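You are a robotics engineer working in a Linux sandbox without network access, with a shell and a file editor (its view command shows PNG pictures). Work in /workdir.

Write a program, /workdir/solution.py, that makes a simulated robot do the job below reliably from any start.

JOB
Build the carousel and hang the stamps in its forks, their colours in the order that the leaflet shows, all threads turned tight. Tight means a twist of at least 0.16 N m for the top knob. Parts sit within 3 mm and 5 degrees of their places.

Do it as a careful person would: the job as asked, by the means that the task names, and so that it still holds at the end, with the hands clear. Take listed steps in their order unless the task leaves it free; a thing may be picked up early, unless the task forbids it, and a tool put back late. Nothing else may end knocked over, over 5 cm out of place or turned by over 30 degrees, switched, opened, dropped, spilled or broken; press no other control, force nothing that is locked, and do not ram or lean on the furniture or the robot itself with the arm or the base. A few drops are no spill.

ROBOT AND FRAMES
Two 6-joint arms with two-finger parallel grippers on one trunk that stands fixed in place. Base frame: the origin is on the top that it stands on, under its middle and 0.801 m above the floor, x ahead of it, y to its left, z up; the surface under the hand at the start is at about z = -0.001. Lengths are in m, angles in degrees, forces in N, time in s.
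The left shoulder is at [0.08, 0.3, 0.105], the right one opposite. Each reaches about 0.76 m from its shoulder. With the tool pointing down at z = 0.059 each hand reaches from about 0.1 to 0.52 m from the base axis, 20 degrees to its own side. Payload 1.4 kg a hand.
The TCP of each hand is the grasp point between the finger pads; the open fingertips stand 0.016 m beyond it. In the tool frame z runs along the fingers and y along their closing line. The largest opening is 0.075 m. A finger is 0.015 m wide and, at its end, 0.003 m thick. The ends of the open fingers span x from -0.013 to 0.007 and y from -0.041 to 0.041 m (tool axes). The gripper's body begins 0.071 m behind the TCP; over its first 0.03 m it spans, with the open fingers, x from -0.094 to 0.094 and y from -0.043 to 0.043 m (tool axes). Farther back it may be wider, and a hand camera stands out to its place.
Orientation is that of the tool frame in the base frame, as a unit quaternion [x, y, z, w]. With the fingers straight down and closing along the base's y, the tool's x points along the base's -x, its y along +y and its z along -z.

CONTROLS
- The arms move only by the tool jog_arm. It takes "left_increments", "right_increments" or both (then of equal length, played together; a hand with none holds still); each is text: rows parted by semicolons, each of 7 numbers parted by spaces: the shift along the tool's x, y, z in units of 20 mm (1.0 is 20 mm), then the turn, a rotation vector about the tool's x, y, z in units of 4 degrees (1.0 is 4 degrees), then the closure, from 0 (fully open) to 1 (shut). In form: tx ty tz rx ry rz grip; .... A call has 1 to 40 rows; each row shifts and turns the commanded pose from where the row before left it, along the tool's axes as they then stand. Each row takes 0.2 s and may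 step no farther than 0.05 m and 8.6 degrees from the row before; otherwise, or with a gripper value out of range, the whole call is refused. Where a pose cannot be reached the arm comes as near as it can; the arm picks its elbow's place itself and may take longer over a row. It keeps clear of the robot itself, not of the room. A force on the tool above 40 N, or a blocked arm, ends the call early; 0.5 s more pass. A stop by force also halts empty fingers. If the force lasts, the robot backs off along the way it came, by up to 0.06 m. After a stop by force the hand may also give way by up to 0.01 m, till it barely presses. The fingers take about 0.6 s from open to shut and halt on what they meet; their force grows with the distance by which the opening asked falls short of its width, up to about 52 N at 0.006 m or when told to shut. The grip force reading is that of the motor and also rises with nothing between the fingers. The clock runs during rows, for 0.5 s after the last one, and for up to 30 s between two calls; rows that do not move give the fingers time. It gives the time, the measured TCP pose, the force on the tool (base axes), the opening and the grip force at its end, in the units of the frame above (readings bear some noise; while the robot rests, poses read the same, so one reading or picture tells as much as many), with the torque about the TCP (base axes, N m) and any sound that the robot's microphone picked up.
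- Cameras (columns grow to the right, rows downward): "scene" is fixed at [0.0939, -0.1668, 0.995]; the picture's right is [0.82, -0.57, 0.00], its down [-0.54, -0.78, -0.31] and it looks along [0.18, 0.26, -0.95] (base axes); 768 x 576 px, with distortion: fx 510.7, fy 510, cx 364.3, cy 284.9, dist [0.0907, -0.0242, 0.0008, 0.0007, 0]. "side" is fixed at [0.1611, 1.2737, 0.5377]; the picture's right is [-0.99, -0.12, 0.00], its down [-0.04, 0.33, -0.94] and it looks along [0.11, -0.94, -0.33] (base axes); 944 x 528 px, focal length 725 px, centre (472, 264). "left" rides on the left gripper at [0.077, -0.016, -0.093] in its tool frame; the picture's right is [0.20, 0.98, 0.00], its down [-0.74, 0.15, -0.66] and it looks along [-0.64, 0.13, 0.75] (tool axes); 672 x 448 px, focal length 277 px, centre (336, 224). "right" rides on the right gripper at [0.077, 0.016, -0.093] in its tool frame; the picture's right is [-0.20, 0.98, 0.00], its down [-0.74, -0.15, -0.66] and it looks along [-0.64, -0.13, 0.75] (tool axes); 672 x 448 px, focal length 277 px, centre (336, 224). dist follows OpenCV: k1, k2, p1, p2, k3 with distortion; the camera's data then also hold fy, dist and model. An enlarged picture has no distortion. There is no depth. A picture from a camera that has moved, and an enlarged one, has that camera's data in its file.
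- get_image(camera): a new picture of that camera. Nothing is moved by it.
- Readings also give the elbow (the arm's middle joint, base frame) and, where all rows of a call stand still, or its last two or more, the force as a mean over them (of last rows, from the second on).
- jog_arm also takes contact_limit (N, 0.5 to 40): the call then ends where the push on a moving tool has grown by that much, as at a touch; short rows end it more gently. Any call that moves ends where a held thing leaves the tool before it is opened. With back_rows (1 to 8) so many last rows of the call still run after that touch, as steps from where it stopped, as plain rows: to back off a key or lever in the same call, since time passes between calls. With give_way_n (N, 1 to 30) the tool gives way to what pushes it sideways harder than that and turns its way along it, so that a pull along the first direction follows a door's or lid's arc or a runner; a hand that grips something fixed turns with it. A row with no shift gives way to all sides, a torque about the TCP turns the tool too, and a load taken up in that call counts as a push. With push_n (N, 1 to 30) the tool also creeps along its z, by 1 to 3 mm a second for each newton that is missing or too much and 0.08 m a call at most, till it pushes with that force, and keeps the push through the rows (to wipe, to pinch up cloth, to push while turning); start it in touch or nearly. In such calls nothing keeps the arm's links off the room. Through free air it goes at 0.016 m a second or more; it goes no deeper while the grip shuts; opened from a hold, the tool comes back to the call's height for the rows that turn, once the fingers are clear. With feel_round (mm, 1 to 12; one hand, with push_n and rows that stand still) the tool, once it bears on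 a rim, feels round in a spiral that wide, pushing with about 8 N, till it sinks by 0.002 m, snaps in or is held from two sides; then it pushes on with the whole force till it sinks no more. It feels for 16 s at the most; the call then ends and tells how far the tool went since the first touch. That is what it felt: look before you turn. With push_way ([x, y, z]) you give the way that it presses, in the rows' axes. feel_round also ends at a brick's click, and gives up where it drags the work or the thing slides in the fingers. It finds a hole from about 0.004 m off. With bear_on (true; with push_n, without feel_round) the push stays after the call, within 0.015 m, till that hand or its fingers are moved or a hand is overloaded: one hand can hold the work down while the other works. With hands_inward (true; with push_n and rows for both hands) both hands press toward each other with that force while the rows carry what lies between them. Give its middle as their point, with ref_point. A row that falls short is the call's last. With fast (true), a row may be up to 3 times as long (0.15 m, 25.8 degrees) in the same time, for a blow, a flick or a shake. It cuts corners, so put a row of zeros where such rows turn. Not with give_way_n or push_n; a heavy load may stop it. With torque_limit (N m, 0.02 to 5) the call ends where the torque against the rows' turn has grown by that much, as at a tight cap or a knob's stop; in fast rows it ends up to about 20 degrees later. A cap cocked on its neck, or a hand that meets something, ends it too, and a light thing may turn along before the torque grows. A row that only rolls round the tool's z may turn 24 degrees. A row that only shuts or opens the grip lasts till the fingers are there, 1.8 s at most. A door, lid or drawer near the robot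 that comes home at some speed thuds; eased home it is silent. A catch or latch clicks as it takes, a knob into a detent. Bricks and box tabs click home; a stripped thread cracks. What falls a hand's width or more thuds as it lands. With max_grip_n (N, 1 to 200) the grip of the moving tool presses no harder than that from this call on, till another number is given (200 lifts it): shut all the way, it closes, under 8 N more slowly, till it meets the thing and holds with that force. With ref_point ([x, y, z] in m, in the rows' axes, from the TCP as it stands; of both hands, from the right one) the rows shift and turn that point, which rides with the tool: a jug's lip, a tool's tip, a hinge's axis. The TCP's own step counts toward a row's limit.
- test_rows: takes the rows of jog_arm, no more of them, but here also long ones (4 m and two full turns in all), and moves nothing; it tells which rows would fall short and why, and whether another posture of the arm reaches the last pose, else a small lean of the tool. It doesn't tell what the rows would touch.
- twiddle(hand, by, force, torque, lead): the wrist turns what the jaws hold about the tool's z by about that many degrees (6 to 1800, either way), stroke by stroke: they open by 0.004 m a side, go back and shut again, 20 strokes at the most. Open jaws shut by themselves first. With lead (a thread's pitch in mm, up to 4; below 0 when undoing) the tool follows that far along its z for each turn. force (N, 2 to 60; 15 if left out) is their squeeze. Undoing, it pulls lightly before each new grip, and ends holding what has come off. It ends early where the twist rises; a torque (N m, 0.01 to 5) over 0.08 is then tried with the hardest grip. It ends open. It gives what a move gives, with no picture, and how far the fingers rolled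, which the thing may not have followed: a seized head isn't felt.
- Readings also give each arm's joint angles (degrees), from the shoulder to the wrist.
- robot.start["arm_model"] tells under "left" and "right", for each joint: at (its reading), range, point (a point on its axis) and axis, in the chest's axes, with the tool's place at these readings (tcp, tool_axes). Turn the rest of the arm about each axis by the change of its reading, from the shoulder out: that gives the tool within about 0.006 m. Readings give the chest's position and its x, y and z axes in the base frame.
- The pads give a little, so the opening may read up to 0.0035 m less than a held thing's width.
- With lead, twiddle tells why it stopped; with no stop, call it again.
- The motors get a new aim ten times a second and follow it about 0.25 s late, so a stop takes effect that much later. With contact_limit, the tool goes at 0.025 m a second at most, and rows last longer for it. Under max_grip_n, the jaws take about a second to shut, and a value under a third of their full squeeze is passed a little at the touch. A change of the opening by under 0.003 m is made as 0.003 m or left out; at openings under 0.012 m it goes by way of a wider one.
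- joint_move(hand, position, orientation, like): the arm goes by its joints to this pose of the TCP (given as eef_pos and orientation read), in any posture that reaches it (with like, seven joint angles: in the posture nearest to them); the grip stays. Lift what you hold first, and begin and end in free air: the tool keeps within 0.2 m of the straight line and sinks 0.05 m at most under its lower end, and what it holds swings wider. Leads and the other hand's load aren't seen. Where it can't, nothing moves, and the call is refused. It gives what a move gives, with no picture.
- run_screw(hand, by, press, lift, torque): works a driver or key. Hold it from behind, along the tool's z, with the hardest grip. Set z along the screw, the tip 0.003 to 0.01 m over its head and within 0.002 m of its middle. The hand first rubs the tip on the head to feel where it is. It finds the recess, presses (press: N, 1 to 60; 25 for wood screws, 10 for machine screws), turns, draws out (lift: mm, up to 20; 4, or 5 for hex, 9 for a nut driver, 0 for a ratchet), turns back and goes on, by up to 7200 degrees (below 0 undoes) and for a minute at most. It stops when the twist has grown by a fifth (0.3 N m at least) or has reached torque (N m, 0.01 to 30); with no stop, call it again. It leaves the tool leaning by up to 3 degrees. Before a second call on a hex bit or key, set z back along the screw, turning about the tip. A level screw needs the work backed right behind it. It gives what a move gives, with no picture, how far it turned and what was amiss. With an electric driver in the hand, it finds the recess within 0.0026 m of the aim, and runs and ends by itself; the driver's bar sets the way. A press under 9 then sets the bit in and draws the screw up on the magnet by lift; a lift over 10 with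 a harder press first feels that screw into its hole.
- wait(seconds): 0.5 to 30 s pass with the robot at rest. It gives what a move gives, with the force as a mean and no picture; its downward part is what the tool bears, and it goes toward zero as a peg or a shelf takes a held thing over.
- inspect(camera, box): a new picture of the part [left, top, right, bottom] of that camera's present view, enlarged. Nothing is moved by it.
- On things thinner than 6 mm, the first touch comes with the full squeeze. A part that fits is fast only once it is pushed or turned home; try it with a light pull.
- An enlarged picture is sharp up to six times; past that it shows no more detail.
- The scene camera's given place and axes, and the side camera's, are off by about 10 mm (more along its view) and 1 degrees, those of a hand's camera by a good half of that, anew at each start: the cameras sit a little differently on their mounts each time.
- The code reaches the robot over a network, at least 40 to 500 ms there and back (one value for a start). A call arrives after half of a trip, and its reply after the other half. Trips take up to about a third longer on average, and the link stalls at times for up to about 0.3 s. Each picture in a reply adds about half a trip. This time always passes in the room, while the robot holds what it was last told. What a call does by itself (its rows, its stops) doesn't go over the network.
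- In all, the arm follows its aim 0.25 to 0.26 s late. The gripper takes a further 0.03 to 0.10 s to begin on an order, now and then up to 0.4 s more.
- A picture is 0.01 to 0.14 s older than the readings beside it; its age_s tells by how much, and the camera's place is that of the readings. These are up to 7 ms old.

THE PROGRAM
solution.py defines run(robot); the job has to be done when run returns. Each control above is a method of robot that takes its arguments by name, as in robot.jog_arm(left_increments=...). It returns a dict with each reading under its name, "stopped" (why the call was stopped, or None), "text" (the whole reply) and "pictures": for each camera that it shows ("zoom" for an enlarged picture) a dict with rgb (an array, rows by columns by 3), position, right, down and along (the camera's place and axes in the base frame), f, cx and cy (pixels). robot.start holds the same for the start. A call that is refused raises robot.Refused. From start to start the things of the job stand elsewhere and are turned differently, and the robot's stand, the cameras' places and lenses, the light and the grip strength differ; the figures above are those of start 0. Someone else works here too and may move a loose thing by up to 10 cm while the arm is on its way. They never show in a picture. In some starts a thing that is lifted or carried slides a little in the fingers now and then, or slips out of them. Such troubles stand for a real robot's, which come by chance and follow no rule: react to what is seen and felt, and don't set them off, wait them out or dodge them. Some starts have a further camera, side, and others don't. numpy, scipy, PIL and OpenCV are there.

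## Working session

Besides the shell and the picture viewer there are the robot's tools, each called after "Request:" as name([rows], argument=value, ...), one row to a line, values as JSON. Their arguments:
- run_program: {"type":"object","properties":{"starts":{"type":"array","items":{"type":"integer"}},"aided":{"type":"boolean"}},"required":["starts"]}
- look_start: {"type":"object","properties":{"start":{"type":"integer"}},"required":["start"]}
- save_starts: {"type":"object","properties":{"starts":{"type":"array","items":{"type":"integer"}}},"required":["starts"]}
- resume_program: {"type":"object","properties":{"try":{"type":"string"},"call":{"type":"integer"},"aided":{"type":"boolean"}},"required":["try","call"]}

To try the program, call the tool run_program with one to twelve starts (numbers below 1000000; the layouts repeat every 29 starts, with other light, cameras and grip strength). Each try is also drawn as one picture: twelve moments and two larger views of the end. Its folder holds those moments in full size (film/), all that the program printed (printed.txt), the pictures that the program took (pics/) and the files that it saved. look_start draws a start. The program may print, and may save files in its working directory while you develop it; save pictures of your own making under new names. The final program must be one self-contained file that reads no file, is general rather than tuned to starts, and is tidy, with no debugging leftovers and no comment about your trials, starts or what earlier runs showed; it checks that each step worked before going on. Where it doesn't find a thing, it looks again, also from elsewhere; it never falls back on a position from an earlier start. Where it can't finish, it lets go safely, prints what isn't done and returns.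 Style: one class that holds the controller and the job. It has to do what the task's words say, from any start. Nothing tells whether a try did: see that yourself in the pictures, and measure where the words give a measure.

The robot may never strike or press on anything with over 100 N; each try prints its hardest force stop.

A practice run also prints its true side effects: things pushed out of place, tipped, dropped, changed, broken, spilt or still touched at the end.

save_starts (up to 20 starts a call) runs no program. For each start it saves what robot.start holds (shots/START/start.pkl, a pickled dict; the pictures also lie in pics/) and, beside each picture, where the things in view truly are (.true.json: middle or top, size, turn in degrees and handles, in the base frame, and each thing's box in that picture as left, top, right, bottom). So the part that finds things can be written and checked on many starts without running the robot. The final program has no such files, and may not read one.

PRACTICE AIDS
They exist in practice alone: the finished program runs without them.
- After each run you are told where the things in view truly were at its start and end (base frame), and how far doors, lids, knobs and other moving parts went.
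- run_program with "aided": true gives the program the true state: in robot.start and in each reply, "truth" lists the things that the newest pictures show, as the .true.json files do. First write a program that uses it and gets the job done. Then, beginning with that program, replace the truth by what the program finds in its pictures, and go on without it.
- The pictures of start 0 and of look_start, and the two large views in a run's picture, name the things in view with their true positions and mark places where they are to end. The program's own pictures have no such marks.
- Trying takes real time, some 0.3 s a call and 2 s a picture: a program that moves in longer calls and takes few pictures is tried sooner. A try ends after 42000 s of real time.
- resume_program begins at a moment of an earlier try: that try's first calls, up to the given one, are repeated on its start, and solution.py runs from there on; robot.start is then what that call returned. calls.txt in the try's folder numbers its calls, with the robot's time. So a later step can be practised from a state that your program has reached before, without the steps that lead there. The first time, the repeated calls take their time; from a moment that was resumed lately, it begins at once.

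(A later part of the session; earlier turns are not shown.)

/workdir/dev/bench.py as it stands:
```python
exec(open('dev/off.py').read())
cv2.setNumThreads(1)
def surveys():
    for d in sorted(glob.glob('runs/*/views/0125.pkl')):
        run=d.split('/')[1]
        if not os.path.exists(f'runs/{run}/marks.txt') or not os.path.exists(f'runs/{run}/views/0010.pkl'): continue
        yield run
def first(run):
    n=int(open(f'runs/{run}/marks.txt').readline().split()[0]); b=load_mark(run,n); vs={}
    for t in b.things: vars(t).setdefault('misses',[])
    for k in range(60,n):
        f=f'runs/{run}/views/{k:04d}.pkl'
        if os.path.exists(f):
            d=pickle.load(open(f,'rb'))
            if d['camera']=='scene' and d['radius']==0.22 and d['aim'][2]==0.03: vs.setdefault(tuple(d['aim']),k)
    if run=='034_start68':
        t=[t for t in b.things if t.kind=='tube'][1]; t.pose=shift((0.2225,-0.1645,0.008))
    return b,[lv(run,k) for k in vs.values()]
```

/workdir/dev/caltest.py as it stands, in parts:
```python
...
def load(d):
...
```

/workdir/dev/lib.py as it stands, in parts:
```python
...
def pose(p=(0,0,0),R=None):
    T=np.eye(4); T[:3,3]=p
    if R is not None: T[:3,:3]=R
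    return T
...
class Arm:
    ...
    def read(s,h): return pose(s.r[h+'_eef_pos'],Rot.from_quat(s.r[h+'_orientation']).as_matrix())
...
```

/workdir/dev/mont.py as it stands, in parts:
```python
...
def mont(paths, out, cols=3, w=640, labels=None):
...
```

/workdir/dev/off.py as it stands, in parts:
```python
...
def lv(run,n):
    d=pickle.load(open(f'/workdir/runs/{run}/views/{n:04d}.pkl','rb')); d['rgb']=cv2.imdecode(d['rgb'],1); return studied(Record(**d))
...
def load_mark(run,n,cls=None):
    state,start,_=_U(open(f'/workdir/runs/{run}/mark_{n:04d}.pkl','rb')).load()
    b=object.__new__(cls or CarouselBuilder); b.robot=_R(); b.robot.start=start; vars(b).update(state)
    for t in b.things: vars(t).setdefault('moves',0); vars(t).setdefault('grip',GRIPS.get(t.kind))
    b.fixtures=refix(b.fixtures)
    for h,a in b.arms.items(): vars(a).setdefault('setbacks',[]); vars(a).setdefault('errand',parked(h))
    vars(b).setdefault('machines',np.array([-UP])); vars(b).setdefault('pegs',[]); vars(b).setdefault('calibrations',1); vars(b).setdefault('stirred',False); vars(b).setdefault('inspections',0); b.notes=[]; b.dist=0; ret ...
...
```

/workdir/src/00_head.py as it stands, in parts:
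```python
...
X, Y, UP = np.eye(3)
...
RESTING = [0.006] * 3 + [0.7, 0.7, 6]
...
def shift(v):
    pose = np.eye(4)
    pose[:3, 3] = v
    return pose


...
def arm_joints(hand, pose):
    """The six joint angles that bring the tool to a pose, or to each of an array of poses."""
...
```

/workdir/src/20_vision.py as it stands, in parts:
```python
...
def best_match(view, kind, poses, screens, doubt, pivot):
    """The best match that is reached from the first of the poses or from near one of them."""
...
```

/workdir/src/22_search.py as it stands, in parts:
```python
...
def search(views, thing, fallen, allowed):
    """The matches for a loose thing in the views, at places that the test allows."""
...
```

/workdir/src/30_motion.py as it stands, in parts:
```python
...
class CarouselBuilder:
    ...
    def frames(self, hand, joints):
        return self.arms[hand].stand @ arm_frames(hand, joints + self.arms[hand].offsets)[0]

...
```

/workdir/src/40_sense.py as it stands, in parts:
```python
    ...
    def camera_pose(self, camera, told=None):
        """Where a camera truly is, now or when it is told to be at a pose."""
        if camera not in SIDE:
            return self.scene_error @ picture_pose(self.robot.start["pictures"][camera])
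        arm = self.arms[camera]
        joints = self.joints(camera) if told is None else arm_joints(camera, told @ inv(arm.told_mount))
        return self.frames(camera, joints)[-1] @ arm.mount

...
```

Request:
run_program(starts=[47,50,51,52,53])

```text
start 47: the program ran to its end; ended at 2389 s after 1699 calls; force stops 0; side effects: none; picture: runs/049_start47/film.png
truly, at the start (base frame, m): carousel foot middle [0.284, 0.087, 0.097], turned 124.0 degrees; spacer tube middle [0.166, -0.005, 0.028], turned -125.0 degrees; large wheel middle [0.298, -0.118, 0.011], turned -104.0 degrees; office stamp middle [0.405, 0.279, 0.036], turned -180.0 degrees; office stamp middle [0.457, 0.345, 0.036], turned -139.0 degrees; office stamp middle [0.389, 0.434, 0.036], turned -15.0 degrees; office stamp middle [0.334, 0.436, 0.036], turned -104.0 degrees; office stamp middle [0.358, 0.349, 0.036], turned 97.0 degrees; office stamp middle [0.473, 0.123, 0.005], turned -136.0 degrees; spacer tube middle [0.243, -0.246, 0.036], turned 131.0 degrees; small wheel middle [0.32, -0.312, 0.011], turned -15.0 degrees; office stamp middle [0.466, 0.403, 0.036], turned -104.0 degrees; office stamp middle [0.303, 0.332, 0.036], turned 107.0 degrees; office stamp middle [0.282, 0.226, 0.036], turned -104.0 degrees; office stamp middle [0.344, 0.285, 0.036], turned -129.0 degrees; top knob middle [0.157, -0.222, 0.018], turned 97.0 degrees
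truly, at the end (base frame, m): carousel foot middle [0.29, 0.09, 0.097], turned 75.0 degrees; spacer tube middle [0.29, 0.09, 0.05], turned -150.0 degrees; large wheel middle [0.291, 0.09, 0.093], turned 28.0 degrees; office stamp middle [0.353, 0.123, 0.073], turned 118.0 degrees; office stamp middle [0.293, 0.161, 0.073], turned 178.0 degrees; office stamp middle [0.23, 0.127, 0.073], turned -122.0 degrees; office stamp middle [0.228, 0.055, 0.073], turned -62.0 degrees; office stamp middle [0.288, 0.015, 0.073], turned 179.0 degrees; office stamp middle [0.351, 0.051, 0.073], turned 58.0 degrees; spacer tube middle [0.29, 0.09, 0.136], turned 142.0 degrees; small wheel middle [0.291, 0.09, 0.179], turned -77.0 degrees; office stamp middle [0.301, 0.052, 0.159], turned 11.0 degrees; office stamp middle [0.332, 0.1, 0.159], turned -79.0 degrees; office stamp middle [0.281, 0.129, 0.159], turned -166.0 degrees; office stamp middle [0.252, 0.082, 0.159], turned -77.0 degrees; top knob middle [0.29, 0.09, 0.205], turned 118.0 degrees

start 50: the program ran to its end; ended at 1803 s after 1553 calls; force stops 0; side effects: none; picture: runs/049_start50/film.png
truly, at the start (base frame, m): carousel foot middle [0.264, 0.206, 0.101], turned -96.0 degrees; spacer tube middle [0.234, -0.144, 0.04], turned 144.0 degrees; large wheel middle [0.352, -0.006, 0.015], turned -91.0 degrees; office stamp middle [0.288, 0.39, 0.04], turned 10.0 degrees; office stamp middle [0.31, 0.502, 0.04], turned -98.0 degrees; office stamp middle [0.359, 0.414, 0.04], turned -138.0 degrees; office stamp middle [0.236, 0.541, 0.04], turned -89.0 degrees; office stamp middle [0.238, 0.397, 0.04], turned -89.0 degrees; office stamp middle [0.398, 0.298, 0.04], turned -98.0 degrees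; spacer tube middle [0.283, -0.147, 0.04], turned -176.0 degrees; small wheel middle [0.38, -0.163, 0.015], turned -91.0 degrees; office stamp middle [0.346, 0.56, 0.04], turned -69.0 degrees; office stamp middle [0.237, 0.469, 0.04], turned -89.0 degrees; office stamp middle [0.239, 0.325, 0.04], turned -89.0 degrees; office stamp middle [0.289, 0.455, 0.04], turned 4.0 degrees; top knob middle [0.206, -0.059, 0.014], turned -91.0 degrees
truly, at the end (base frame, m): carousel foot middle [0.318, 0.212, 0.101], turned -148.0 degrees; spacer tube middle [0.318, 0.211, 0.054], turned 174.0 degrees; large wheel middle [0.318, 0.211, 0.097], turned 77.0 degrees; office stamp middle [0.386, 0.233, 0.077], turned -73.0 degrees; office stamp middle [0.334, 0.281, 0.077], turned 167.0 degrees; office stamp middle [0.266, 0.26, 0.077], turned -132.0 degrees; office stamp middle [0.249, 0.191, 0.077], turned -73.0 degrees; office stamp middle [0.302, 0.142, 0.077], turned -13.0 degrees; office stamp middle [0.37, 0.162, 0.077], turned 47.0 degrees; spacer tube middle [0.318, 0.212, 0.14], turned -164.0 degrees; small wheel middle [0.318, 0.211, 0.183], turned 28.0 degrees; office stamp middle [0.336, 0.174, 0.163], turned 26.0 degrees; office stamp middle [0.354, 0.229, 0.163], turned 118.0 degrees; office stamp middle [0.298, 0.247, 0.163], turned -153.0 degrees; office stamp middle [0.281, 0.192, 0.163], turned -63.0 degrees; top knob middle [0.318, 0.212, 0.209], turned -99.0 degrees

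start 51: the program ran to its end; ended at 1466 s after 1374 calls; force stops 0; side effects: none; picture: runs/049_start51/film.png
truly, at the start (base frame, m): carousel foot middle [0.282, 0.146, 0.099], turned -95.0 degrees; spacer tube middle [0.169, 0.105, 0.03], turned -40.0 degrees; large wheel middle [0.315, -0.039, 0.013], turned -90.0 degrees; office stamp middle [0.312, 0.384, 0.038], turned -91.0 degrees; office stamp middle [0.351, 0.436, 0.038], turned -90.0 degrees; office stamp middle [0.264, 0.477, 0.038], turned -169.0 degrees; office stamp middle [0.215, 0.507, 0.038], turned -90.0 degrees; office stamp middle [0.216, 0.363, 0.038], turned -90.0 degrees; office stamp middle [0.391, 0.246, 0.03], turned -128.0 degrees; spacer tube middle [0.227, -0.203, 0.038], turned 70.0 degrees; small wheel middle [0.317, -0.222, 0.013], turned -176.0 degrees; office stamp middle [0.328, 0.499, 0.038], turned 18.0 degrees; office stamp middle [0.215, 0.435, 0.038], turned -90.0 degrees; office stamp middle [0.216, 0.291, 0.038], turned -90.0 degrees; office stamp middle [0.259, 0.382, 0.038], turned -159.0 degrees; top knob middle [0.194, -0.037, 0.02], turned -165.0 degrees
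truly, at the end (base frame, m): carousel foot middle [0.288, 0.151, 0.099], turned -147.0 degrees; spacer tube middle [0.288, 0.15, 0.052], turned -130.0 degrees; large wheel middle [0.288, 0.15, 0.095], turned 64.0 degrees; office stamp middle [0.218, 0.145, 0.075], turned -85.0 degrees; office stamp middle [0.258, 0.086, 0.075], turned -26.0 degrees; office stamp middle [0.327, 0.091, 0.075], turned -146.0 degrees; office stamp middle [0.359, 0.154, 0.075], turned 94.0 degrees; office stamp middle [0.32, 0.215, 0.075], turned 154.0 degrees; office stamp middle [0.249, 0.21, 0.075], turned -146.0 degrees; spacer tube middle [0.288, 0.151, 0.138], turned 10.0 degrees; small wheel middle [0.288, 0.151, 0.181], turned 21.0 degrees; office stamp middle [0.303, 0.113, 0.161], turned 19.0 degrees; office stamp middle [0.327, 0.165, 0.161], turned 112.0 degrees; office stamp middle [0.272, 0.189, 0.161], turned -159.0 degrees; office stamp middle [0.251, 0.137, 0.161], turned -72.0 degrees; top knob middle [0.288, 0.151, 0.207], turned 154.0 degrees

start 52: the program ran to its end; ended at 2158 s after 2032 calls; force stops 0; side effects: none; picture: runs/049_start52/film.png
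truly, at the start (base frame, m): carousel foot middle [0.308, 0.085, 0.097], turned -161.0 degrees; spacer tube middle [0.137, -0.163, 0.028], turned 157.0 degrees; large wheel middle [0.333, -0.104, 0.011], turned -11.0 degrees; office stamp middle [0.34, 0.293, 0.036], turned -100.0 degrees; office stamp middle [0.406, 0.294, 0.036], turned 91.0 degrees; office stamp middle [0.364, 0.435, 0.036], turned -100.0 degrees; office stamp middle [0.297, 0.446, 0.036], turned -100.0 degrees; office stamp middle [0.294, 0.317, 0.036], turned 104.0 degrees; office stamp middle [0.387, 0.21, 0.036], turned 10.0 degrees; spacer tube middle [0.218, -0.239, 0.036], turned 77.0 degrees; small wheel middle [0.304, -0.268, 0.011], turned -100.0 degrees; office stamp middle [0.431, 0.423, 0.036], turned -100.0 degrees; office stamp middle [0.285, 0.375, 0.036], turned -100.0 degrees; office stamp middle [0.179, 0.236, 0.005], turned -109.0 degrees; office stamp middle [0.382, 0.353, 0.036], turned -88.0 degrees; top knob middle [0.168, -0.05, 0.011], turned 103.0 degrees
truly, at the end (base frame, m): carousel foot middle [0.386, 0.089, 0.097], turned -170.0 degrees; spacer tube middle [0.387, 0.088, 0.05], turned 62.0 degrees; large wheel middle [0.386, 0.088, 0.093], turned -165.0 degrees; office stamp middle [0.369, 0.019, 0.073], turned -15.0 degrees; office stamp middle [0.437, 0.038, 0.073], turned -135.0 degrees; office stamp middle [0.455, 0.106, 0.073], turned 105.0 degrees; office stamp middle [0.404, 0.157, 0.073], turned 165.0 degrees; office stamp middle [0.336, 0.138, 0.073], turned 45.0 degrees; office stamp middle [0.318, 0.069, 0.073], turned 106.0 degrees; spacer tube middle [0.387, 0.089, 0.136], turned 62.0 degrees; small wheel middle [0.387, 0.089, 0.179], turned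 93.0 degrees; office stamp middle [0.385, 0.129, 0.159], turned -176.0 degrees; office stamp middle [0.347, 0.087, 0.159], turned -86.0 degrees; office stamp middle [0.39, 0.047, 0.159], turned -175.0 degrees; office stamp middle [0.428, 0.091, 0.159], turned 94.0 degrees; top knob middle [0.386, 0.089, 0.205], turned 117.0 degrees

start 53: the program ran to its end; ended at 1944 s after 1650 calls; force stops 0; side effects: none; picture: runs/049_start53/film.png
truly, at the start (base frame, m): carousel foot middle [0.365, 0.205, 0.094], turned -88.0 degrees; spacer tube middle [0.203, -0.047, 0.033], turned -123.0 degrees; large wheel middle [0.346, 0.007, 0.008], turned -104.0 degrees; office stamp middle [0.368, 0.415, 0.033], turned -99.0 degrees; office stamp middle [0.446, 0.476, 0.033], turned -99.0 degrees; office stamp middle [0.39, 0.557, 0.033], turned -99.0 degrees; office stamp middle [0.323, 0.568, 0.033], turned -99.0 degrees; office stamp middle [0.431, 0.407, 0.033], turned 2.0 degrees; office stamp middle [0.357, 0.344, 0.033], turned -99.0 degrees; spacer tube middle [0.238, -0.108, 0.033], turned 161.0 degrees; small wheel middle [0.338, -0.152, 0.008], turned -104.0 degrees; office stamp middle [0.457, 0.547, 0.033], turned -99.0 degrees; office stamp middle [0.311, 0.496, 0.033], turned -99.0 degrees; office stamp middle [0.207, 0.343, 0.002], turned -108.0 degrees; office stamp middle [0.387, 0.468, 0.033], turned -162.0 degrees; top knob middle [0.213, 0.198, 0.007], turned 47.0 degrees
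truly, at the end (base frame, m): carousel foot middle [0.37, 0.207, 0.094], turned -139.0 degrees; spacer tube middle [0.369, 0.207, 0.133], turned -113.0 degrees; large wheel middle [0.37, 0.207, 0.09], turned 78.0 degrees; office stamp middle [0.302, 0.184, 0.07], turned -72.0 degrees; office stamp middle [0.355, 0.138, 0.07], turned -12.0 degrees; office stamp middle [0.422, 0.159, 0.07], turned 49.0 degrees; office stamp middle [0.438, 0.229, 0.07], turned 108.0 degrees; office stamp middle [0.384, 0.277, 0.07], turned 168.0 degrees; office stamp middle [0.316, 0.254, 0.07], turned -132.0 degrees; spacer tube middle [0.37, 0.207, 0.047], turned 160.0 degrees; small wheel middle [0.37, 0.207, 0.176], turned -79.0 degrees; office stamp middle [0.33, 0.199, 0.156], turned -79.0 degrees; office stamp middle [0.377, 0.165, 0.156], turned 11.0 degrees; office stamp middle [0.411, 0.214, 0.156], turned 100.0 degrees; office stamp middle [0.362, 0.246, 0.156], turned -169.0 degrees; top knob middle [0.37, 0.207, 0.202], turned -24.0 degrees
```

```bash
cd /workdir && cp dev/final_046.py solution.py; dev/S $(ls runs | tail -1 | cut -c1-3)
```

```text
== runs/049_start47
  bla:l19 PUT@318 bla:l13 
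  <370> Looking again: the black stamp is not where it was.
   bla:l23 PUT@449 tub:l4 lar:l4 blu:l2 gre:l2 bla:l5 ~90gre:l9 yel:l3 ora:l4 ~60gre:r8 red:l4 tub:l1 
  <920> Looking again: the hand met something on its way to the tube.
   tub:l2 sma:r1 kno:l4 PUT@1185 kno:l1 pur:l2 ~60pur:l10 whi:l2 ~90pur:r10 pin:l2 ~90whi:r10 tea:l2 (shows red stamp None [0.62]) (shows orange stamp None [0.83]) (shows red stamp None [0.56]) (shows orange stamp None [0.82]) 
  <1688> The carousel is built and filled.
   END n1699 t2388 c242 437 MB
== runs/049_start50
  foo:l3 tub:l5 lar:l4 bla:l2 blu:l3 gre:l6 ~90blu:l10 yel:l4 ~90yel:l10 ora:l3 red:l6 tub:l1 sma:l2 kno:l1 PUT@969 kno:l1 whi:l2 ~-60whi:l12 pur:l3 ~90pur:l22 ~60whi:l13 pin:l3 ~60pin:l9 tea:l5 (shows orange stamp None [0.76]) (shows orange stamp None [0.79]) 
  <1543> The carousel is built and filled.
   END n1553 t1803 c222 368 MB
== runs/049_start51
  tub:r4 lar:l4 ora:l2 yel:l2 red:l6 ~-90yel:l8 gre:l3 blu:l4 ~-90blu:l10 bla:l4 tub:r2 sma:r3 kno:r6 pur:l2 ~90pur:l18 whi:l3 ~60whi:l9 pin:l5 ~90whi:r12 tea:l5 (shows yellow stamp None [0.6]) (shows green stamp None [0.74]) (shows yellow stamp None [0.6]) (shows green stamp None [0.76]) 
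  <1363> The carousel is built and filled.
   END n1374 t1466 c195 376 MB
== runs/049_start52
  tea:l15 PUT@552 tea:l11 PUT@634 tub:l4 stop@688(stopped in row 7 (left hand): the held thing left the tool; the commanded pose is ) 
  <688> Looking again: the tube slipped out of the fingers.
   tub:r13 PUT@806 tub:r3 lar:l5 red:l2 ora:l2 bla:l5 yel:l6 ~90red:l9 blu:l3 ~60blu:l8 gre:l3 tub:r6 sma:r3 kno:l2 pin:l2 tea:l2 ~-90pin:l9 whi:l3 ~-90whi:l9 pur:l3 (shows yellow stamp None [0.61]) (shows green stamp None [0.76]) (shows yellow stamp None [0.67]) (shows green stamp None [0.78]) 
  <2021> The carousel is built and filled.
   END n2032 t2158 c235 452 MB
== runs/049_start53
  tea:l16 PUT@519 tea:l10 PUT@582 tub:l4 lar:l4 ora:l2 yel:l3 red:l5 gre:l7 ~90ora:l9 bla:l3 ~90bla:l10 blu:l3 tub:l0 sma:l1 kno:l2 whi:l2 ~-60whi:l10 pur:l3 tea:r6 ~90whi:l11 pin:l5 (shows green stamp None [0.67]) 
  <1639> The carousel is built and filled.
   END n1650 t1944 c209 398 MB
```

```bash
cd /workdir && grep -n "PICK blue" -A6 runs/049_start47/log.txt | cut -c1-150 | tail -4; grep "INSP blue\|PICK" runs/049_start47/log.txt | sed -n 6,40p | cut -c1-140; grep -A9 "PICK blue" runs/049_start47/log.txt | tail -3 | cut -c1-150; python3 - <<'EOF'
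import re,glob,numpy as np
for tag in ('INSP','fork'):
  R=[]
  for d in sorted(glob.glob('runs/04[48]*')):
    for l in open(d+'/log.txt'):
        m=re.search(tag+r'.*?\[(.*?)\] \[(.*?)\].*true r(\S+) yaw (\S+)',l)
        if m: R.append([*map(float,m[1].split()),*map(float,m[2].split()),float(m[3]),float(m[4])])
  R=np.array(R); R=R[abs(R[:,6])<6]; print(tag,len(R),'meas-true r',np.percentile(R[:,0]-R[:,6],[1,10,50,90,99]).round(1),'true r',np.percentile(R[:,6],[1,10,50,90,97,100]).round(1),'yaw err',np.percentile(R[:,5]-R[:,7],[1,10,50,90,99]).round(1))
EOF
```

```text
78-[615 t698 c74]  see blue stamp [0.69] [ 1.  -0.2 -0.3  0.4 -0.5  0.3]
79-[622 t709 c75]  see blue stamp [0.69] [-0.1 -0.6 -0.  -0.2 -0.2 -0.5]
80-[623 t709 c75]  fork [32.6 -1.2  6.9] [-0.  -2.7 -1.4] [0.7, 0.82] 
81-[625 t712 c76]  fork [27.8 -0.6  8.2] [-0.8  3.5  0.4] [0.65, 0.8] 
[602 t670 c73] PICK blue stamp left cost 2.2 grip 60/16 pick 10/28 place -71/28 [353. 348.  70.] [260. 155.  43.] 0
[646 t734 c78] PICK green stamp left cost 2.4 grip 60/16 pick -10/28 place -69/28 [329. 437.  69.] [260. 154.  43.] 0
[681 t785 c84] PICK black stamp left cost 5.4 grip 60/16 pick 10/28 place 18/28 [239. 482.  65.] [231.  34.  43.] 0
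[735 t836 c90] PICK green stamp left cost 8.6 grip 60/16 pick -80/28 place 10/27 [259. 156. 108.] [211.  65.  43.] 90
[756 t881 c93] PICK yellow stamp left cost 2.9 grip 60/16 pick 70/28 place -49/28 [388. 433.  67.] [228. 135.  43.] 0
[786 t929 c97] PICK orange stamp left cost 3.7 grip 60/16 pick -40/28 place -95/28 [453. 347.  69.] [299. 156.  43.] 0
[831 t973 c101] PICK green stamp right cost 8.2 grip 60/16 pick 20/28 place 81/28 [208.  65. 109.] [262.  15.  43.] 60
[852 t1023 c104] PICK red stamp left cost 4.3 grip 60/16 pick -70/28 place -86/28 [402. 283.  69.] [302. 156.  45.] 0
[906 t1098 c120]  INSP blue [ 2.4 -0.6  0.6] [ 0.8 -0.   0.8] [0.75, 0.63, 0.0, 0.0, 0.7, 0.7] 
[910 t1122 c122] PICK tube left cost 1.0 grip 57/16 pick -70/57 place -39/57 [ 237. -244.   64.] [280.  86. 107.] 0
[955 t1192 c130] PICK tube left cost 1.6 grip 57/16 pick -100/57 place -49/57 [ 239. -243.   64.] [280.  86. 108.] 0
[1013 t1282 c133] PICK small wheel right cost 1.1 grip 14/16 pick -40/35 place 66/35 [ 312. -311.   26.] [281.  86. 176.] 0
[1169 t1418 c141] PICK knob left cost 3.7 grip 23/16 pick -110/40 place -70/40 [ 154. -219.   25.] [ 220. -100.    8.] 0
[1200 t1473 c142] PICK knob left cost 0.9 grip 23/16 pick -70/40 place -40/40 [219. -98.  33.] [280.  86. 203.] 0
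[1446 t1928 c169] PICK purple stamp left cost 1.6 grip 60/16 pick 20/38 place -42/38 [297. 331.  69.] [257. 118. 129.] 0
[1474 t1971 c173] PICK purple stamp left cost 9.6 grip 60/16 pick -60/38 place 0/38 [254. 120. 195.] [248.  76. 129.] 60
[1496 t2004 c177] PICK white stamp left cost 2.1 grip 60/16 pick -10/38 place -70/38 [460. 403.  71.] [275. 127. 129.] 0
[1527 t2051 c182] PICK purple stamp right cost 10.1 grip 60/16 pick 10/38 place 101/39 [244.  76. 194.] [299.  50. 129.] 90
[1549 t2101 c186] PICK pink stamp left cost 2.5 grip 60/16 pick -30/38 place -63/38 [338. 287.  69.] [275. 131. 130.] 0
[1581 t2156 c191] PICK white stamp right cost 10.1 grip 60/16 pick 10/38 place 100/37 [243.  77. 195.] [299.  50. 129.] 90
[1607 t2209 c195] PICK teal stamp left cost 2.4 grip 60/16 pick 0/38 place -62/38 [275. 228.  66.] [278. 130. 131.] 0
[1664 t2304 c219]  INSP blue [ 2.5 -0.3  0.4] [ 0.3 -0.3  1.2] [0.91, 0.63, 0.81, 0.73, 0.7, 0.67] 
[631 t720 c77]  fork [ 1.5 -1.   8.8] [ 0.3 -3.6 -0.6] [0.66, 0.79] 
[639 t732 c77]  fork [ 2.7 -0.2  0.2] [-0.   1.2  0.5] [0.66, 0.77] 
[646 t734 c78] PICK green stamp left cost 2.4 grip 60/16 pick -10/28 place -69/28 [329. 437.  69.] [260. 154.  43.] 0
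INSP 166 meas-true r [-1.2 -0.6  0.   0.5  0.8] true r [-1.8 -1.4 -0.7  0.4  1.1  2.4] yaw err [-1.2 -0.6  0.   0.7  1.3]
fork 369 meas-true r [-2.7 -1.4  0.1  1.3  2.4] true r [-2.  -1.4  0.1  3.2  4.4  5.3] yaw err [-12.   -1.    0.    1.    7.1]
```

```bash
cd /workdir && grep -n "find foot" runs/049_start52/log.txt | cut -c1-120; dev/R 049_start52 660 900 | cut -c1-140 | head -30; grep "foot" runs/049_start52/match.txt | head -8; dev/R 049_start47 905 960 | head; dev/FT 049_start47 left 915 922
```

```text
1:[19 t20 c1] find foot True (array([314.21,  78.63, 112.01]), 0)
2:[137 t165 c18] find foot True (array([378.09,  92.94, 103.58]), 0)
[679 t472 c54] PICK tube left cost 4.2 grip 57/16 pick -80/57 place -28/56 [134. -156. 63.] [378. 93. 59.] 0
[682 t489 c54] see tube [0.88] [-1.7 -2. -2.2 0.3 0.7 0.2]
[684 t492 c54] see tube [0.67] [0.1 -0.6 0.7 -0.2 -0. 0.]
[688 t499 c54] STOPPED stopped in row 7 (left hand): the held thing left the tool; the commanded pose is now the measured one
Looking again: the tube slipped out of the fingers.
[794 t536 c65] PICK tube right cost 13.1 grip 57/16 pick -26/27 place 70/64 [147. -110. 21.] [220. 140. 8.] 0
[798 t572 c65] see tube [0.9] [0.8 0.4 -4.2 -0.3 -0.4 -0.3]
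[800 t575 c66] see tube [0.91] [0.4 0.3 -1.3 -0.4 -0.4 0.1]
[804 t581 c66] see tube [0.91] [-2.3 -4.9 -0.3 0.3 0.2 13.1]
[806 t581 c66] PUT DOWN tube [220. 140. 8.] 0
[809 t589 c66] see tube [0.9] [0.5 0.4 0.2 -0.5 0.3 0.3]
[820 t603 c67] see tube [0.79] [0.7 -1.3 -1.6 -0.2 0.3 -0.2]
126 scene foot 0.09 [ 9.6  4.6  2.3 -0.3 -0.  -0.1]
139 scene foot 0.78 [ 0.5  0.6 -2.2 -0.  -0.1 -0.3]
694 scene foot 0.77 [ 0.2  0.2 -1.4 -0.  -0.1 -0.5]
1105 right foot 0.82 [-3.6 -2.1  1.4  0.3  0.2  0.1]
1105 left foot 0.67 [ 4.9 -3.2 -2.4  0.1  0.1  0.2]
1110 right foot 0.80 [-2.3 -1.1  3.5  0.  -0.1 -0.1]
1110 left foot 0.64 [ 1.6 -0.5 -0.4 -0.   0.  -0.5]
1113 right foot 0.78 [-2.3 -1.6  1.1  0.1 -0.  -0.2]
[906 t1098 c120] INSP blue [2.4 -0.6 0.6] [0.8 -0. 0.8] [0.75, 0.63, 0.0, 0.0, 0.7, 0.7] 
[909 t1098 c122] INSP black [-1.1 -1.2 0.6] [0.1 -0.1 -0.5] [0.76, 0.65, 0.0, 0.0, 0.79, 0.68] 
[910 t1122 c122] PICK tube left cost 1.0 grip 57/16 pick -70/57 place -39/57 [237. -244. 64.] [280. 86. 107.] 0
[918 t1146 c122] see tube [0.83] [1.8 -1.4 4.4 -0.2 0.1 0.]
[920 t1149 c123] see tube [0.72] [-0.2 0.1 -0. 0. -0. -0.]
Looking again: the hand met something on its way to the tube.
[930 t1172 c124] turn large wheel 0
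[955 t1192 c130] PICK tube left cost 1.6 grip 57/16 pick -100/57 place -49/57 [239. -243. 64.] [280. 86. 108.] 0
[960 t1208 c130] see tube [0.89] [-0.4 -1.6 4.4 -0.2 0. -0.1]
916 t1143.8 [0.3627, -0.0991, 0.1896] F[0.7, -0.3, 0.5] T[0.02, 0.05, -0.02] w0.0341 [53.4, 13.0, 0.0, 90.1, 22.6, 92.2, 0.9]
917 t1146.1 [0.2367, -0.2222, 0.1392] F[-2.0, 6.7, -0.6] T[0.08, 0.04, -0.06] w0.0341 [72.0, 23.4, 0.0, 89.5, 10.2, 92.8, 1.1]
919 t1149.3 [0.2385, -0.2268, 0.083] F[0.1, -1.8, 3.1] T[0.07, 0.03, -0.03] w0.0341 [72.1, 27.6, 0.0, 96.9, -1.6, 92.9, 1.1]
921 t1151.8 [0.2462, -0.2454, 0.0693] F[-2.9, 6.0, -1.2] T[-0.05, -0.05, -0.01] w0.0341 [71.8, 32.7, 0.0, 92.1, -2.1, 92.7, 0.8]
922 t1153.0 [0.2452, -0.2461, 0.0691] F[0.0, 2.1, 0.1] T[-0.01, 0.01, -0.02] w0.0341 [72.0, 32.8, 0.0, 92.0, -2.1, 92.7, 0.8]
```

```bash
cd /workdir && python3 - <<'EOF'
import pickle,cv2,sys,glob
sys.path.insert(0,'dev'); from mont import mont
ims=[];lab=[]
for f in sorted(glob.glob('runs/049_start52/views/*.pkl'))[:70]:
    d=pickle.load(open(f,'rb'))
    if d['camera']!='scene' and d['radius']==1:
        ims.append(cv2.imdecode(d['rgb'],1)[::-1,::-1,::-1].copy()); lab.append(f[-8:-4]+d['camera'])
mont(ims,'dev/m1.png',7,224,lab)
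EOF
dev/FT 049_start47 left 921 925
```

```text
921 t1151.8 [0.2462, -0.2454, 0.0693] F[-2.9, 6.0, -1.2] T[-0.05, -0.05, -0.01] w0.0341 [71.8, 32.7, 0.0, 92.1, -2.1, 92.7, 0.8]
922 t1153.0 [0.2452, -0.2461, 0.0691] F[0.0, 2.1, 0.1] T[-0.01, 0.01, -0.02] w0.0341 [72.0, 32.8, 0.0, 92.0, -2.1, 92.7, 0.8]
923 t1154.1 [0.2452, -0.246, 0.0686] F[-1.4, 1.2, 1.1] T[0.04, -0.03, 0.04] w0.0341 [72.0, 32.9, 0.0, 92.0, -2.1, 92.7, 0.8]
924 t1155.2 [0.2451, -0.2432, 0.0648] F[1.6, -6.2, 0.5] T[0.1, -0.04, 0.01] w0.0341 [71.8, 32.8, 0.0, 92.8, -2.4, 92.5, 0.9]
925 t1157.1 [0.2385, -0.228, 0.0806] F[0.7, -6.1, -0.4] T[-0.03, -0.07, -0.01] w0.0341 [72.0, 27.9, 0.0, 97.0, -2.3, 92.5, 0.9]
```

View /workdir/dev/m1.png

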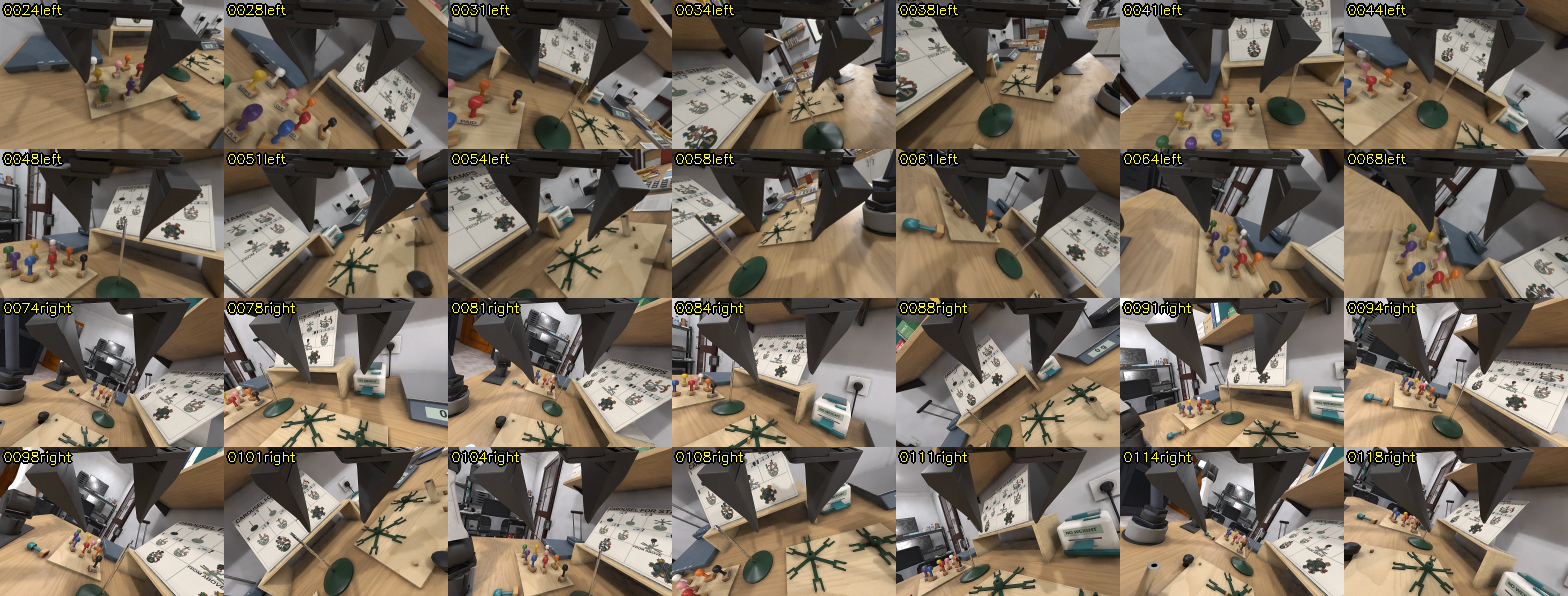

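```bash
cd /workdir && cat > /tmp/t.py <<'EOF'
exec(open('dev/bench.py').read())
for r,d in (('049_start52',(-0.076,-0.002)),):
    m=int(open(f'runs/{r}/marks.txt').read().split()[0]); b=load_mark(r,m); new=b.foot.pose; old=shift((*d,0))@new
    print(r,new[:3,3]*1000)
    for f in sorted(glob.glob(f'runs/{r}/views/*.pkl'))[:56]:
        v=lv(r,int(f[-8:-4]))
        if v.camera!='scene' and v.radius!=1: continue
        v.pose=b.camera_pose(v.camera,v.told); v.eye=v.pose[:3,3]
        sc=[best_match(v,'foot',[p],(),RESTING,0.01*UP).score for p in (old,new)]
        gap=''
        if v.camera!='scene':
            j=arm_joints(v.camera,v.told@inv(b.arms[v.camera].told_mount)); T=b.frames(v.camera,j)[-1]
            gap=(T[:3,3]*1000).round()
        if max(sc)>0.3: print(v.n,v.camera,np.round(sc,2),gap)
EOF
python3 /tmp/t.py; sed -n '/^def locate_foot/,$p' src/25_calib.py
```

```text
049_start52 [378.38  93.2   -0.65]
9 scene [0.81 0.  ] 
11 scene [0.8  0.11] 
12 scene [0.79 0.44] 
14 scene [0.77 0.  ] 
15 scene [0.8  0.07] 
16 scene [0.8  0.09] 
17 scene [0.78 0.16] 
19 scene [0.81 0.11] 
20 scene [0.94 0.05] 
24 left [0.49 0.03] [234. 468. 151.]
28 left [0.45 0.11] [264. 321. 196.]
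31 left [0.72 0.06] [237. 206. 205.]
34 left [0.69 0.14] [304. 224. 237.]
38 left [0.06 0.65] [291. 171. 213.]
41 left [0.05 0.72] [266. 272. 229.]
44 left [0.13 0.8 ] [230.  94. 238.]
48 left [0.21 0.67] [254.  77. 192.]
51 left [0.57 0.81] [208.  -9. 170.]
54 left [0.12 0.76] [242. -39. 175.]
58 left [0.04 0.75] [192. 135. 136.]
61 left [0.14 0.69] [184. 103. 146.]
74 right [0.17 0.78] [ 288. -222.  254.]
78 right [0.19 0.79] [ 260. -248.  211.]
81 right [0.19 0.74] [ 224. -197.  283.]
84 right [0.14 0.78] [ 241. -195.  217.]
88 right [0.18 0.71] [ 169. -136.  266.]
91 right [0.2  0.76] [ 118. -134.  248.]
94 right [0.15 0.77] [193. -36. 192.]
98 right [0.2  0.77] [267.   4. 231.]
101 right [0.16 0.82] [214.  31. 191.]
104 right [0.04 0.62] [166.  63. 270.]
108 right [0.06 0.73] [270. -81. 211.]
111 right [0.27 0.72] [ 288. -223.  158.]
114 right [0.16 0.74] [ 216. -188.  203.]
118 right [0.2  0.69] [ 246. -213.  169.]
122 scene [0.19 0.8 ] 
123 scene [0.14 0.78] 
125 scene [0.08 0.77] 
126 scene [0.09 0.78] 
def locate_foot(foot, views):
    """The foot's pose on which the views agree best, and how far they differ about its place."""
    middle = shape_of("foot").middle
    for view in views:
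        view.distance, view.edges = norm(view.eye - foot[:3, 3]), {}
    for reach, doubt in ((0.04, [0.015] * 3 + [2, 2, 0.1]), (0.005, [0.004] * 3 + [1, 1, 0.1])):
        matches = [fine_match(view, "foot", rough_match(view, "foot", foot, (), reach)[1], (), doubt,
                              middle) for view in views]
        frame, step = foot @ shift(middle), np.zeros(6)
        steps = [(offset(frame, match.pose @ shift(middle)), blurred(match.weight, VIEW_DOUBT))
                 for match in matches if match.score > 0.4]
        for spread in (1e4, 100, 30, 10):
            trusted = [(seen, weight / (1 + (seen - step) @ weight @ (seen - step) / spread))
                       for seen, weight in steps]
            total = sum(weight for _, weight in trusted) + np.diag(1 / np.square(doubt))
            step = np.linalg.solve(total, sum((weight @ seen for seen, weight in trusted), np.zeros(6)))
        foot = nudge(frame, step) @ shift(-middle)
    scatter = np.median([norm((seen - step)[:3]) for seen, _ in steps]) if len(steps) > 4 else np.inf
    return foot, scatter


def blurred(weight, doubt):
    """The weight of a measurement to which a further error of that size is added."""
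    return weight @ inv(np.eye(6) + np.diag(np.square(doubt)) @ weight)
```

```bash
cd /workdir && ls && ls src dev && grep -n "0.0025" src/50_handle.py && grep -n "def confirm_hung" -A45 src/50_handle.py
```

```text
__pycache__
dev
pics
runs
shots
solution.py
src
start0
dev:
F
FT
L
R
S
align.py
bench.py
build.sh
cal.py
caltest.py
dims.py
e1.py
e10.py
e11.py
e12.py
e13.py
e14.py
e15.py
e2.py
e3.py
e4.py
e5.py
e6.py
e7.py
e8.py
e9.py
ed.py
fake.py
fh.pkl
final_046.py
fiterr.py
harness.py
jl.py
judge.py
lag.py
lib.py
m1.png
m2.png
m_s.png
m_w.png
mont.py
off.py
p2c.py
pl.py
pm.py
raw.py
rect.py
regress.py
res.sh
rodre.py
sfm.py
src_017
src_018
src_021
src_028
src_034
src_035
src_036
src_040
src_046
summ.py
tsurvey.py

src:
00_head.py
10_shapes.py
20_vision.py
22_search.py
25_calib.py
30_motion.py
40_sense.py
50_handle.py
60_job.py
202:                if not went or self.height_of(thing) > height + 0.0025 + stride / 6:
218:            if seen[2, 3] > max(low, ROD_TOP - 0.006) + 0.003 or norm(seen[:2, 3]) > 0.0025:
361:        errors = outward / 0.0025, norm(miss[:3]) / 0.006, norm(miss[3:5]) / 4, abs(miss[5]) / 3.3
395:            start, axis = self.at_fork(stamp, goal, 0.0025, 0.005), self.foot.pose[:3, 3]
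532:                if height < 0 and self.tool(hand)[2, 3] > tool[2, 3] + 0.0025:
352:    def confirm_hung(self, cameras, stamp):
353-        """Check that a stamp hangs in its fork. It is left doubtful if it needs setting straight."""
354-        goal = stamp.goal
355-        miss = self.sight_fork(cameras, stamp, goal)
356-        if norm(miss[:3]) > 0.016:
357-            raise RuntimeError(f"the {stamp.name} is not in its fork")
358-        camera = inv(self.pose_of(goal.wheel)) @ self.camera_pose(cameras[0])
359-        sight = apply(stamp.pose, UNDER_HEAD * UP) - camera[:3, 3]
360-        outward = (miss[:3] - sight * miss[2] / min(sight[2], -0.03)) @ heading(goal.fork)
361-        errors = outward / 0.0025, norm(miss[:3]) / 0.006, norm(miss[3:5]) / 4, abs(miss[5]) / 3.3
362-        stamp.doubtful = max(errors) > 1 + 0.15 * stamp.rounds
363-        stamp.rounds += stamp.doubtful
364-
365-    def hang(self, stamp, goal):
366-        """Slide a held stamp's neck into its fork from outside, and let its head down on it."""
367-        with self.placing(stamp, goal) as hand:
368-            for _ in range(2):
369-                if abs(self.sight_fork([hand], stamp, goal)[:3] @ heading(goal.fork + 90)) > 0.016:
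370-                    raise RuntimeError(f"the {goal.wheel.name} has turned")
371-                self.steer(hand, self.at_fork(stamp, goal, 0.025, RAISED), 0.004)
372-            self.arms[hand].way_out = [self.tool(hand)]
373-            self.glide(hand, self.at_fork(stamp, goal, 0.0015, RAISED), 0.003)
374-            self.lower_into_fork(hand, stamp, goal)
375-        self.put_in_fork(stamp, goal)
376-        self.stirred, self.inspections = True, 0
377-        self.confirm_hung([hand], stamp)
378-
379-    def leading_plan(self, stamp, spin):
380-        return self.plan(stamp, [goal for goal in self.fork_goals(stamp)
381-                                 if goal.spin == spin and goal.seat[:3, 0] @ stamp.pose[:3, 0] > 0])
382-
383-    def lead_round(self, stamps, spin):
384-        """Take one of the hanging stamps, spin its wheel by it and set it straight in its fork."""
385-        plans = [self.leading_plan(stamp, spin) for stamp in stamps]
386-        plan = min(filter(None, plans), key=lambda plan: plan.cost, default=None)
387-        if plan is None:
388-            return False
389-        hand, stamp, goal = plan.hand, plan.thing, plan.goal
390-        try:
391-            self.pick(plan, 0.005)
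392-            self.sight_fork([hand], stamp, goal)
393-            if not self.plan(stamp, [goal]):
394-                raise RuntimeError(f"the {stamp.name} has turned in the fingers")
395-            start, axis = self.at_fork(stamp, goal, 0.0025, 0.005), self.foot.pose[:3, 3]
396-            self.play(hand, [self.joints_for(hand, turn(UP, angle, axis) @ start)
397-                             for angle in np.linspace(0, spin, abs(spin) // 3 + 1)])
```

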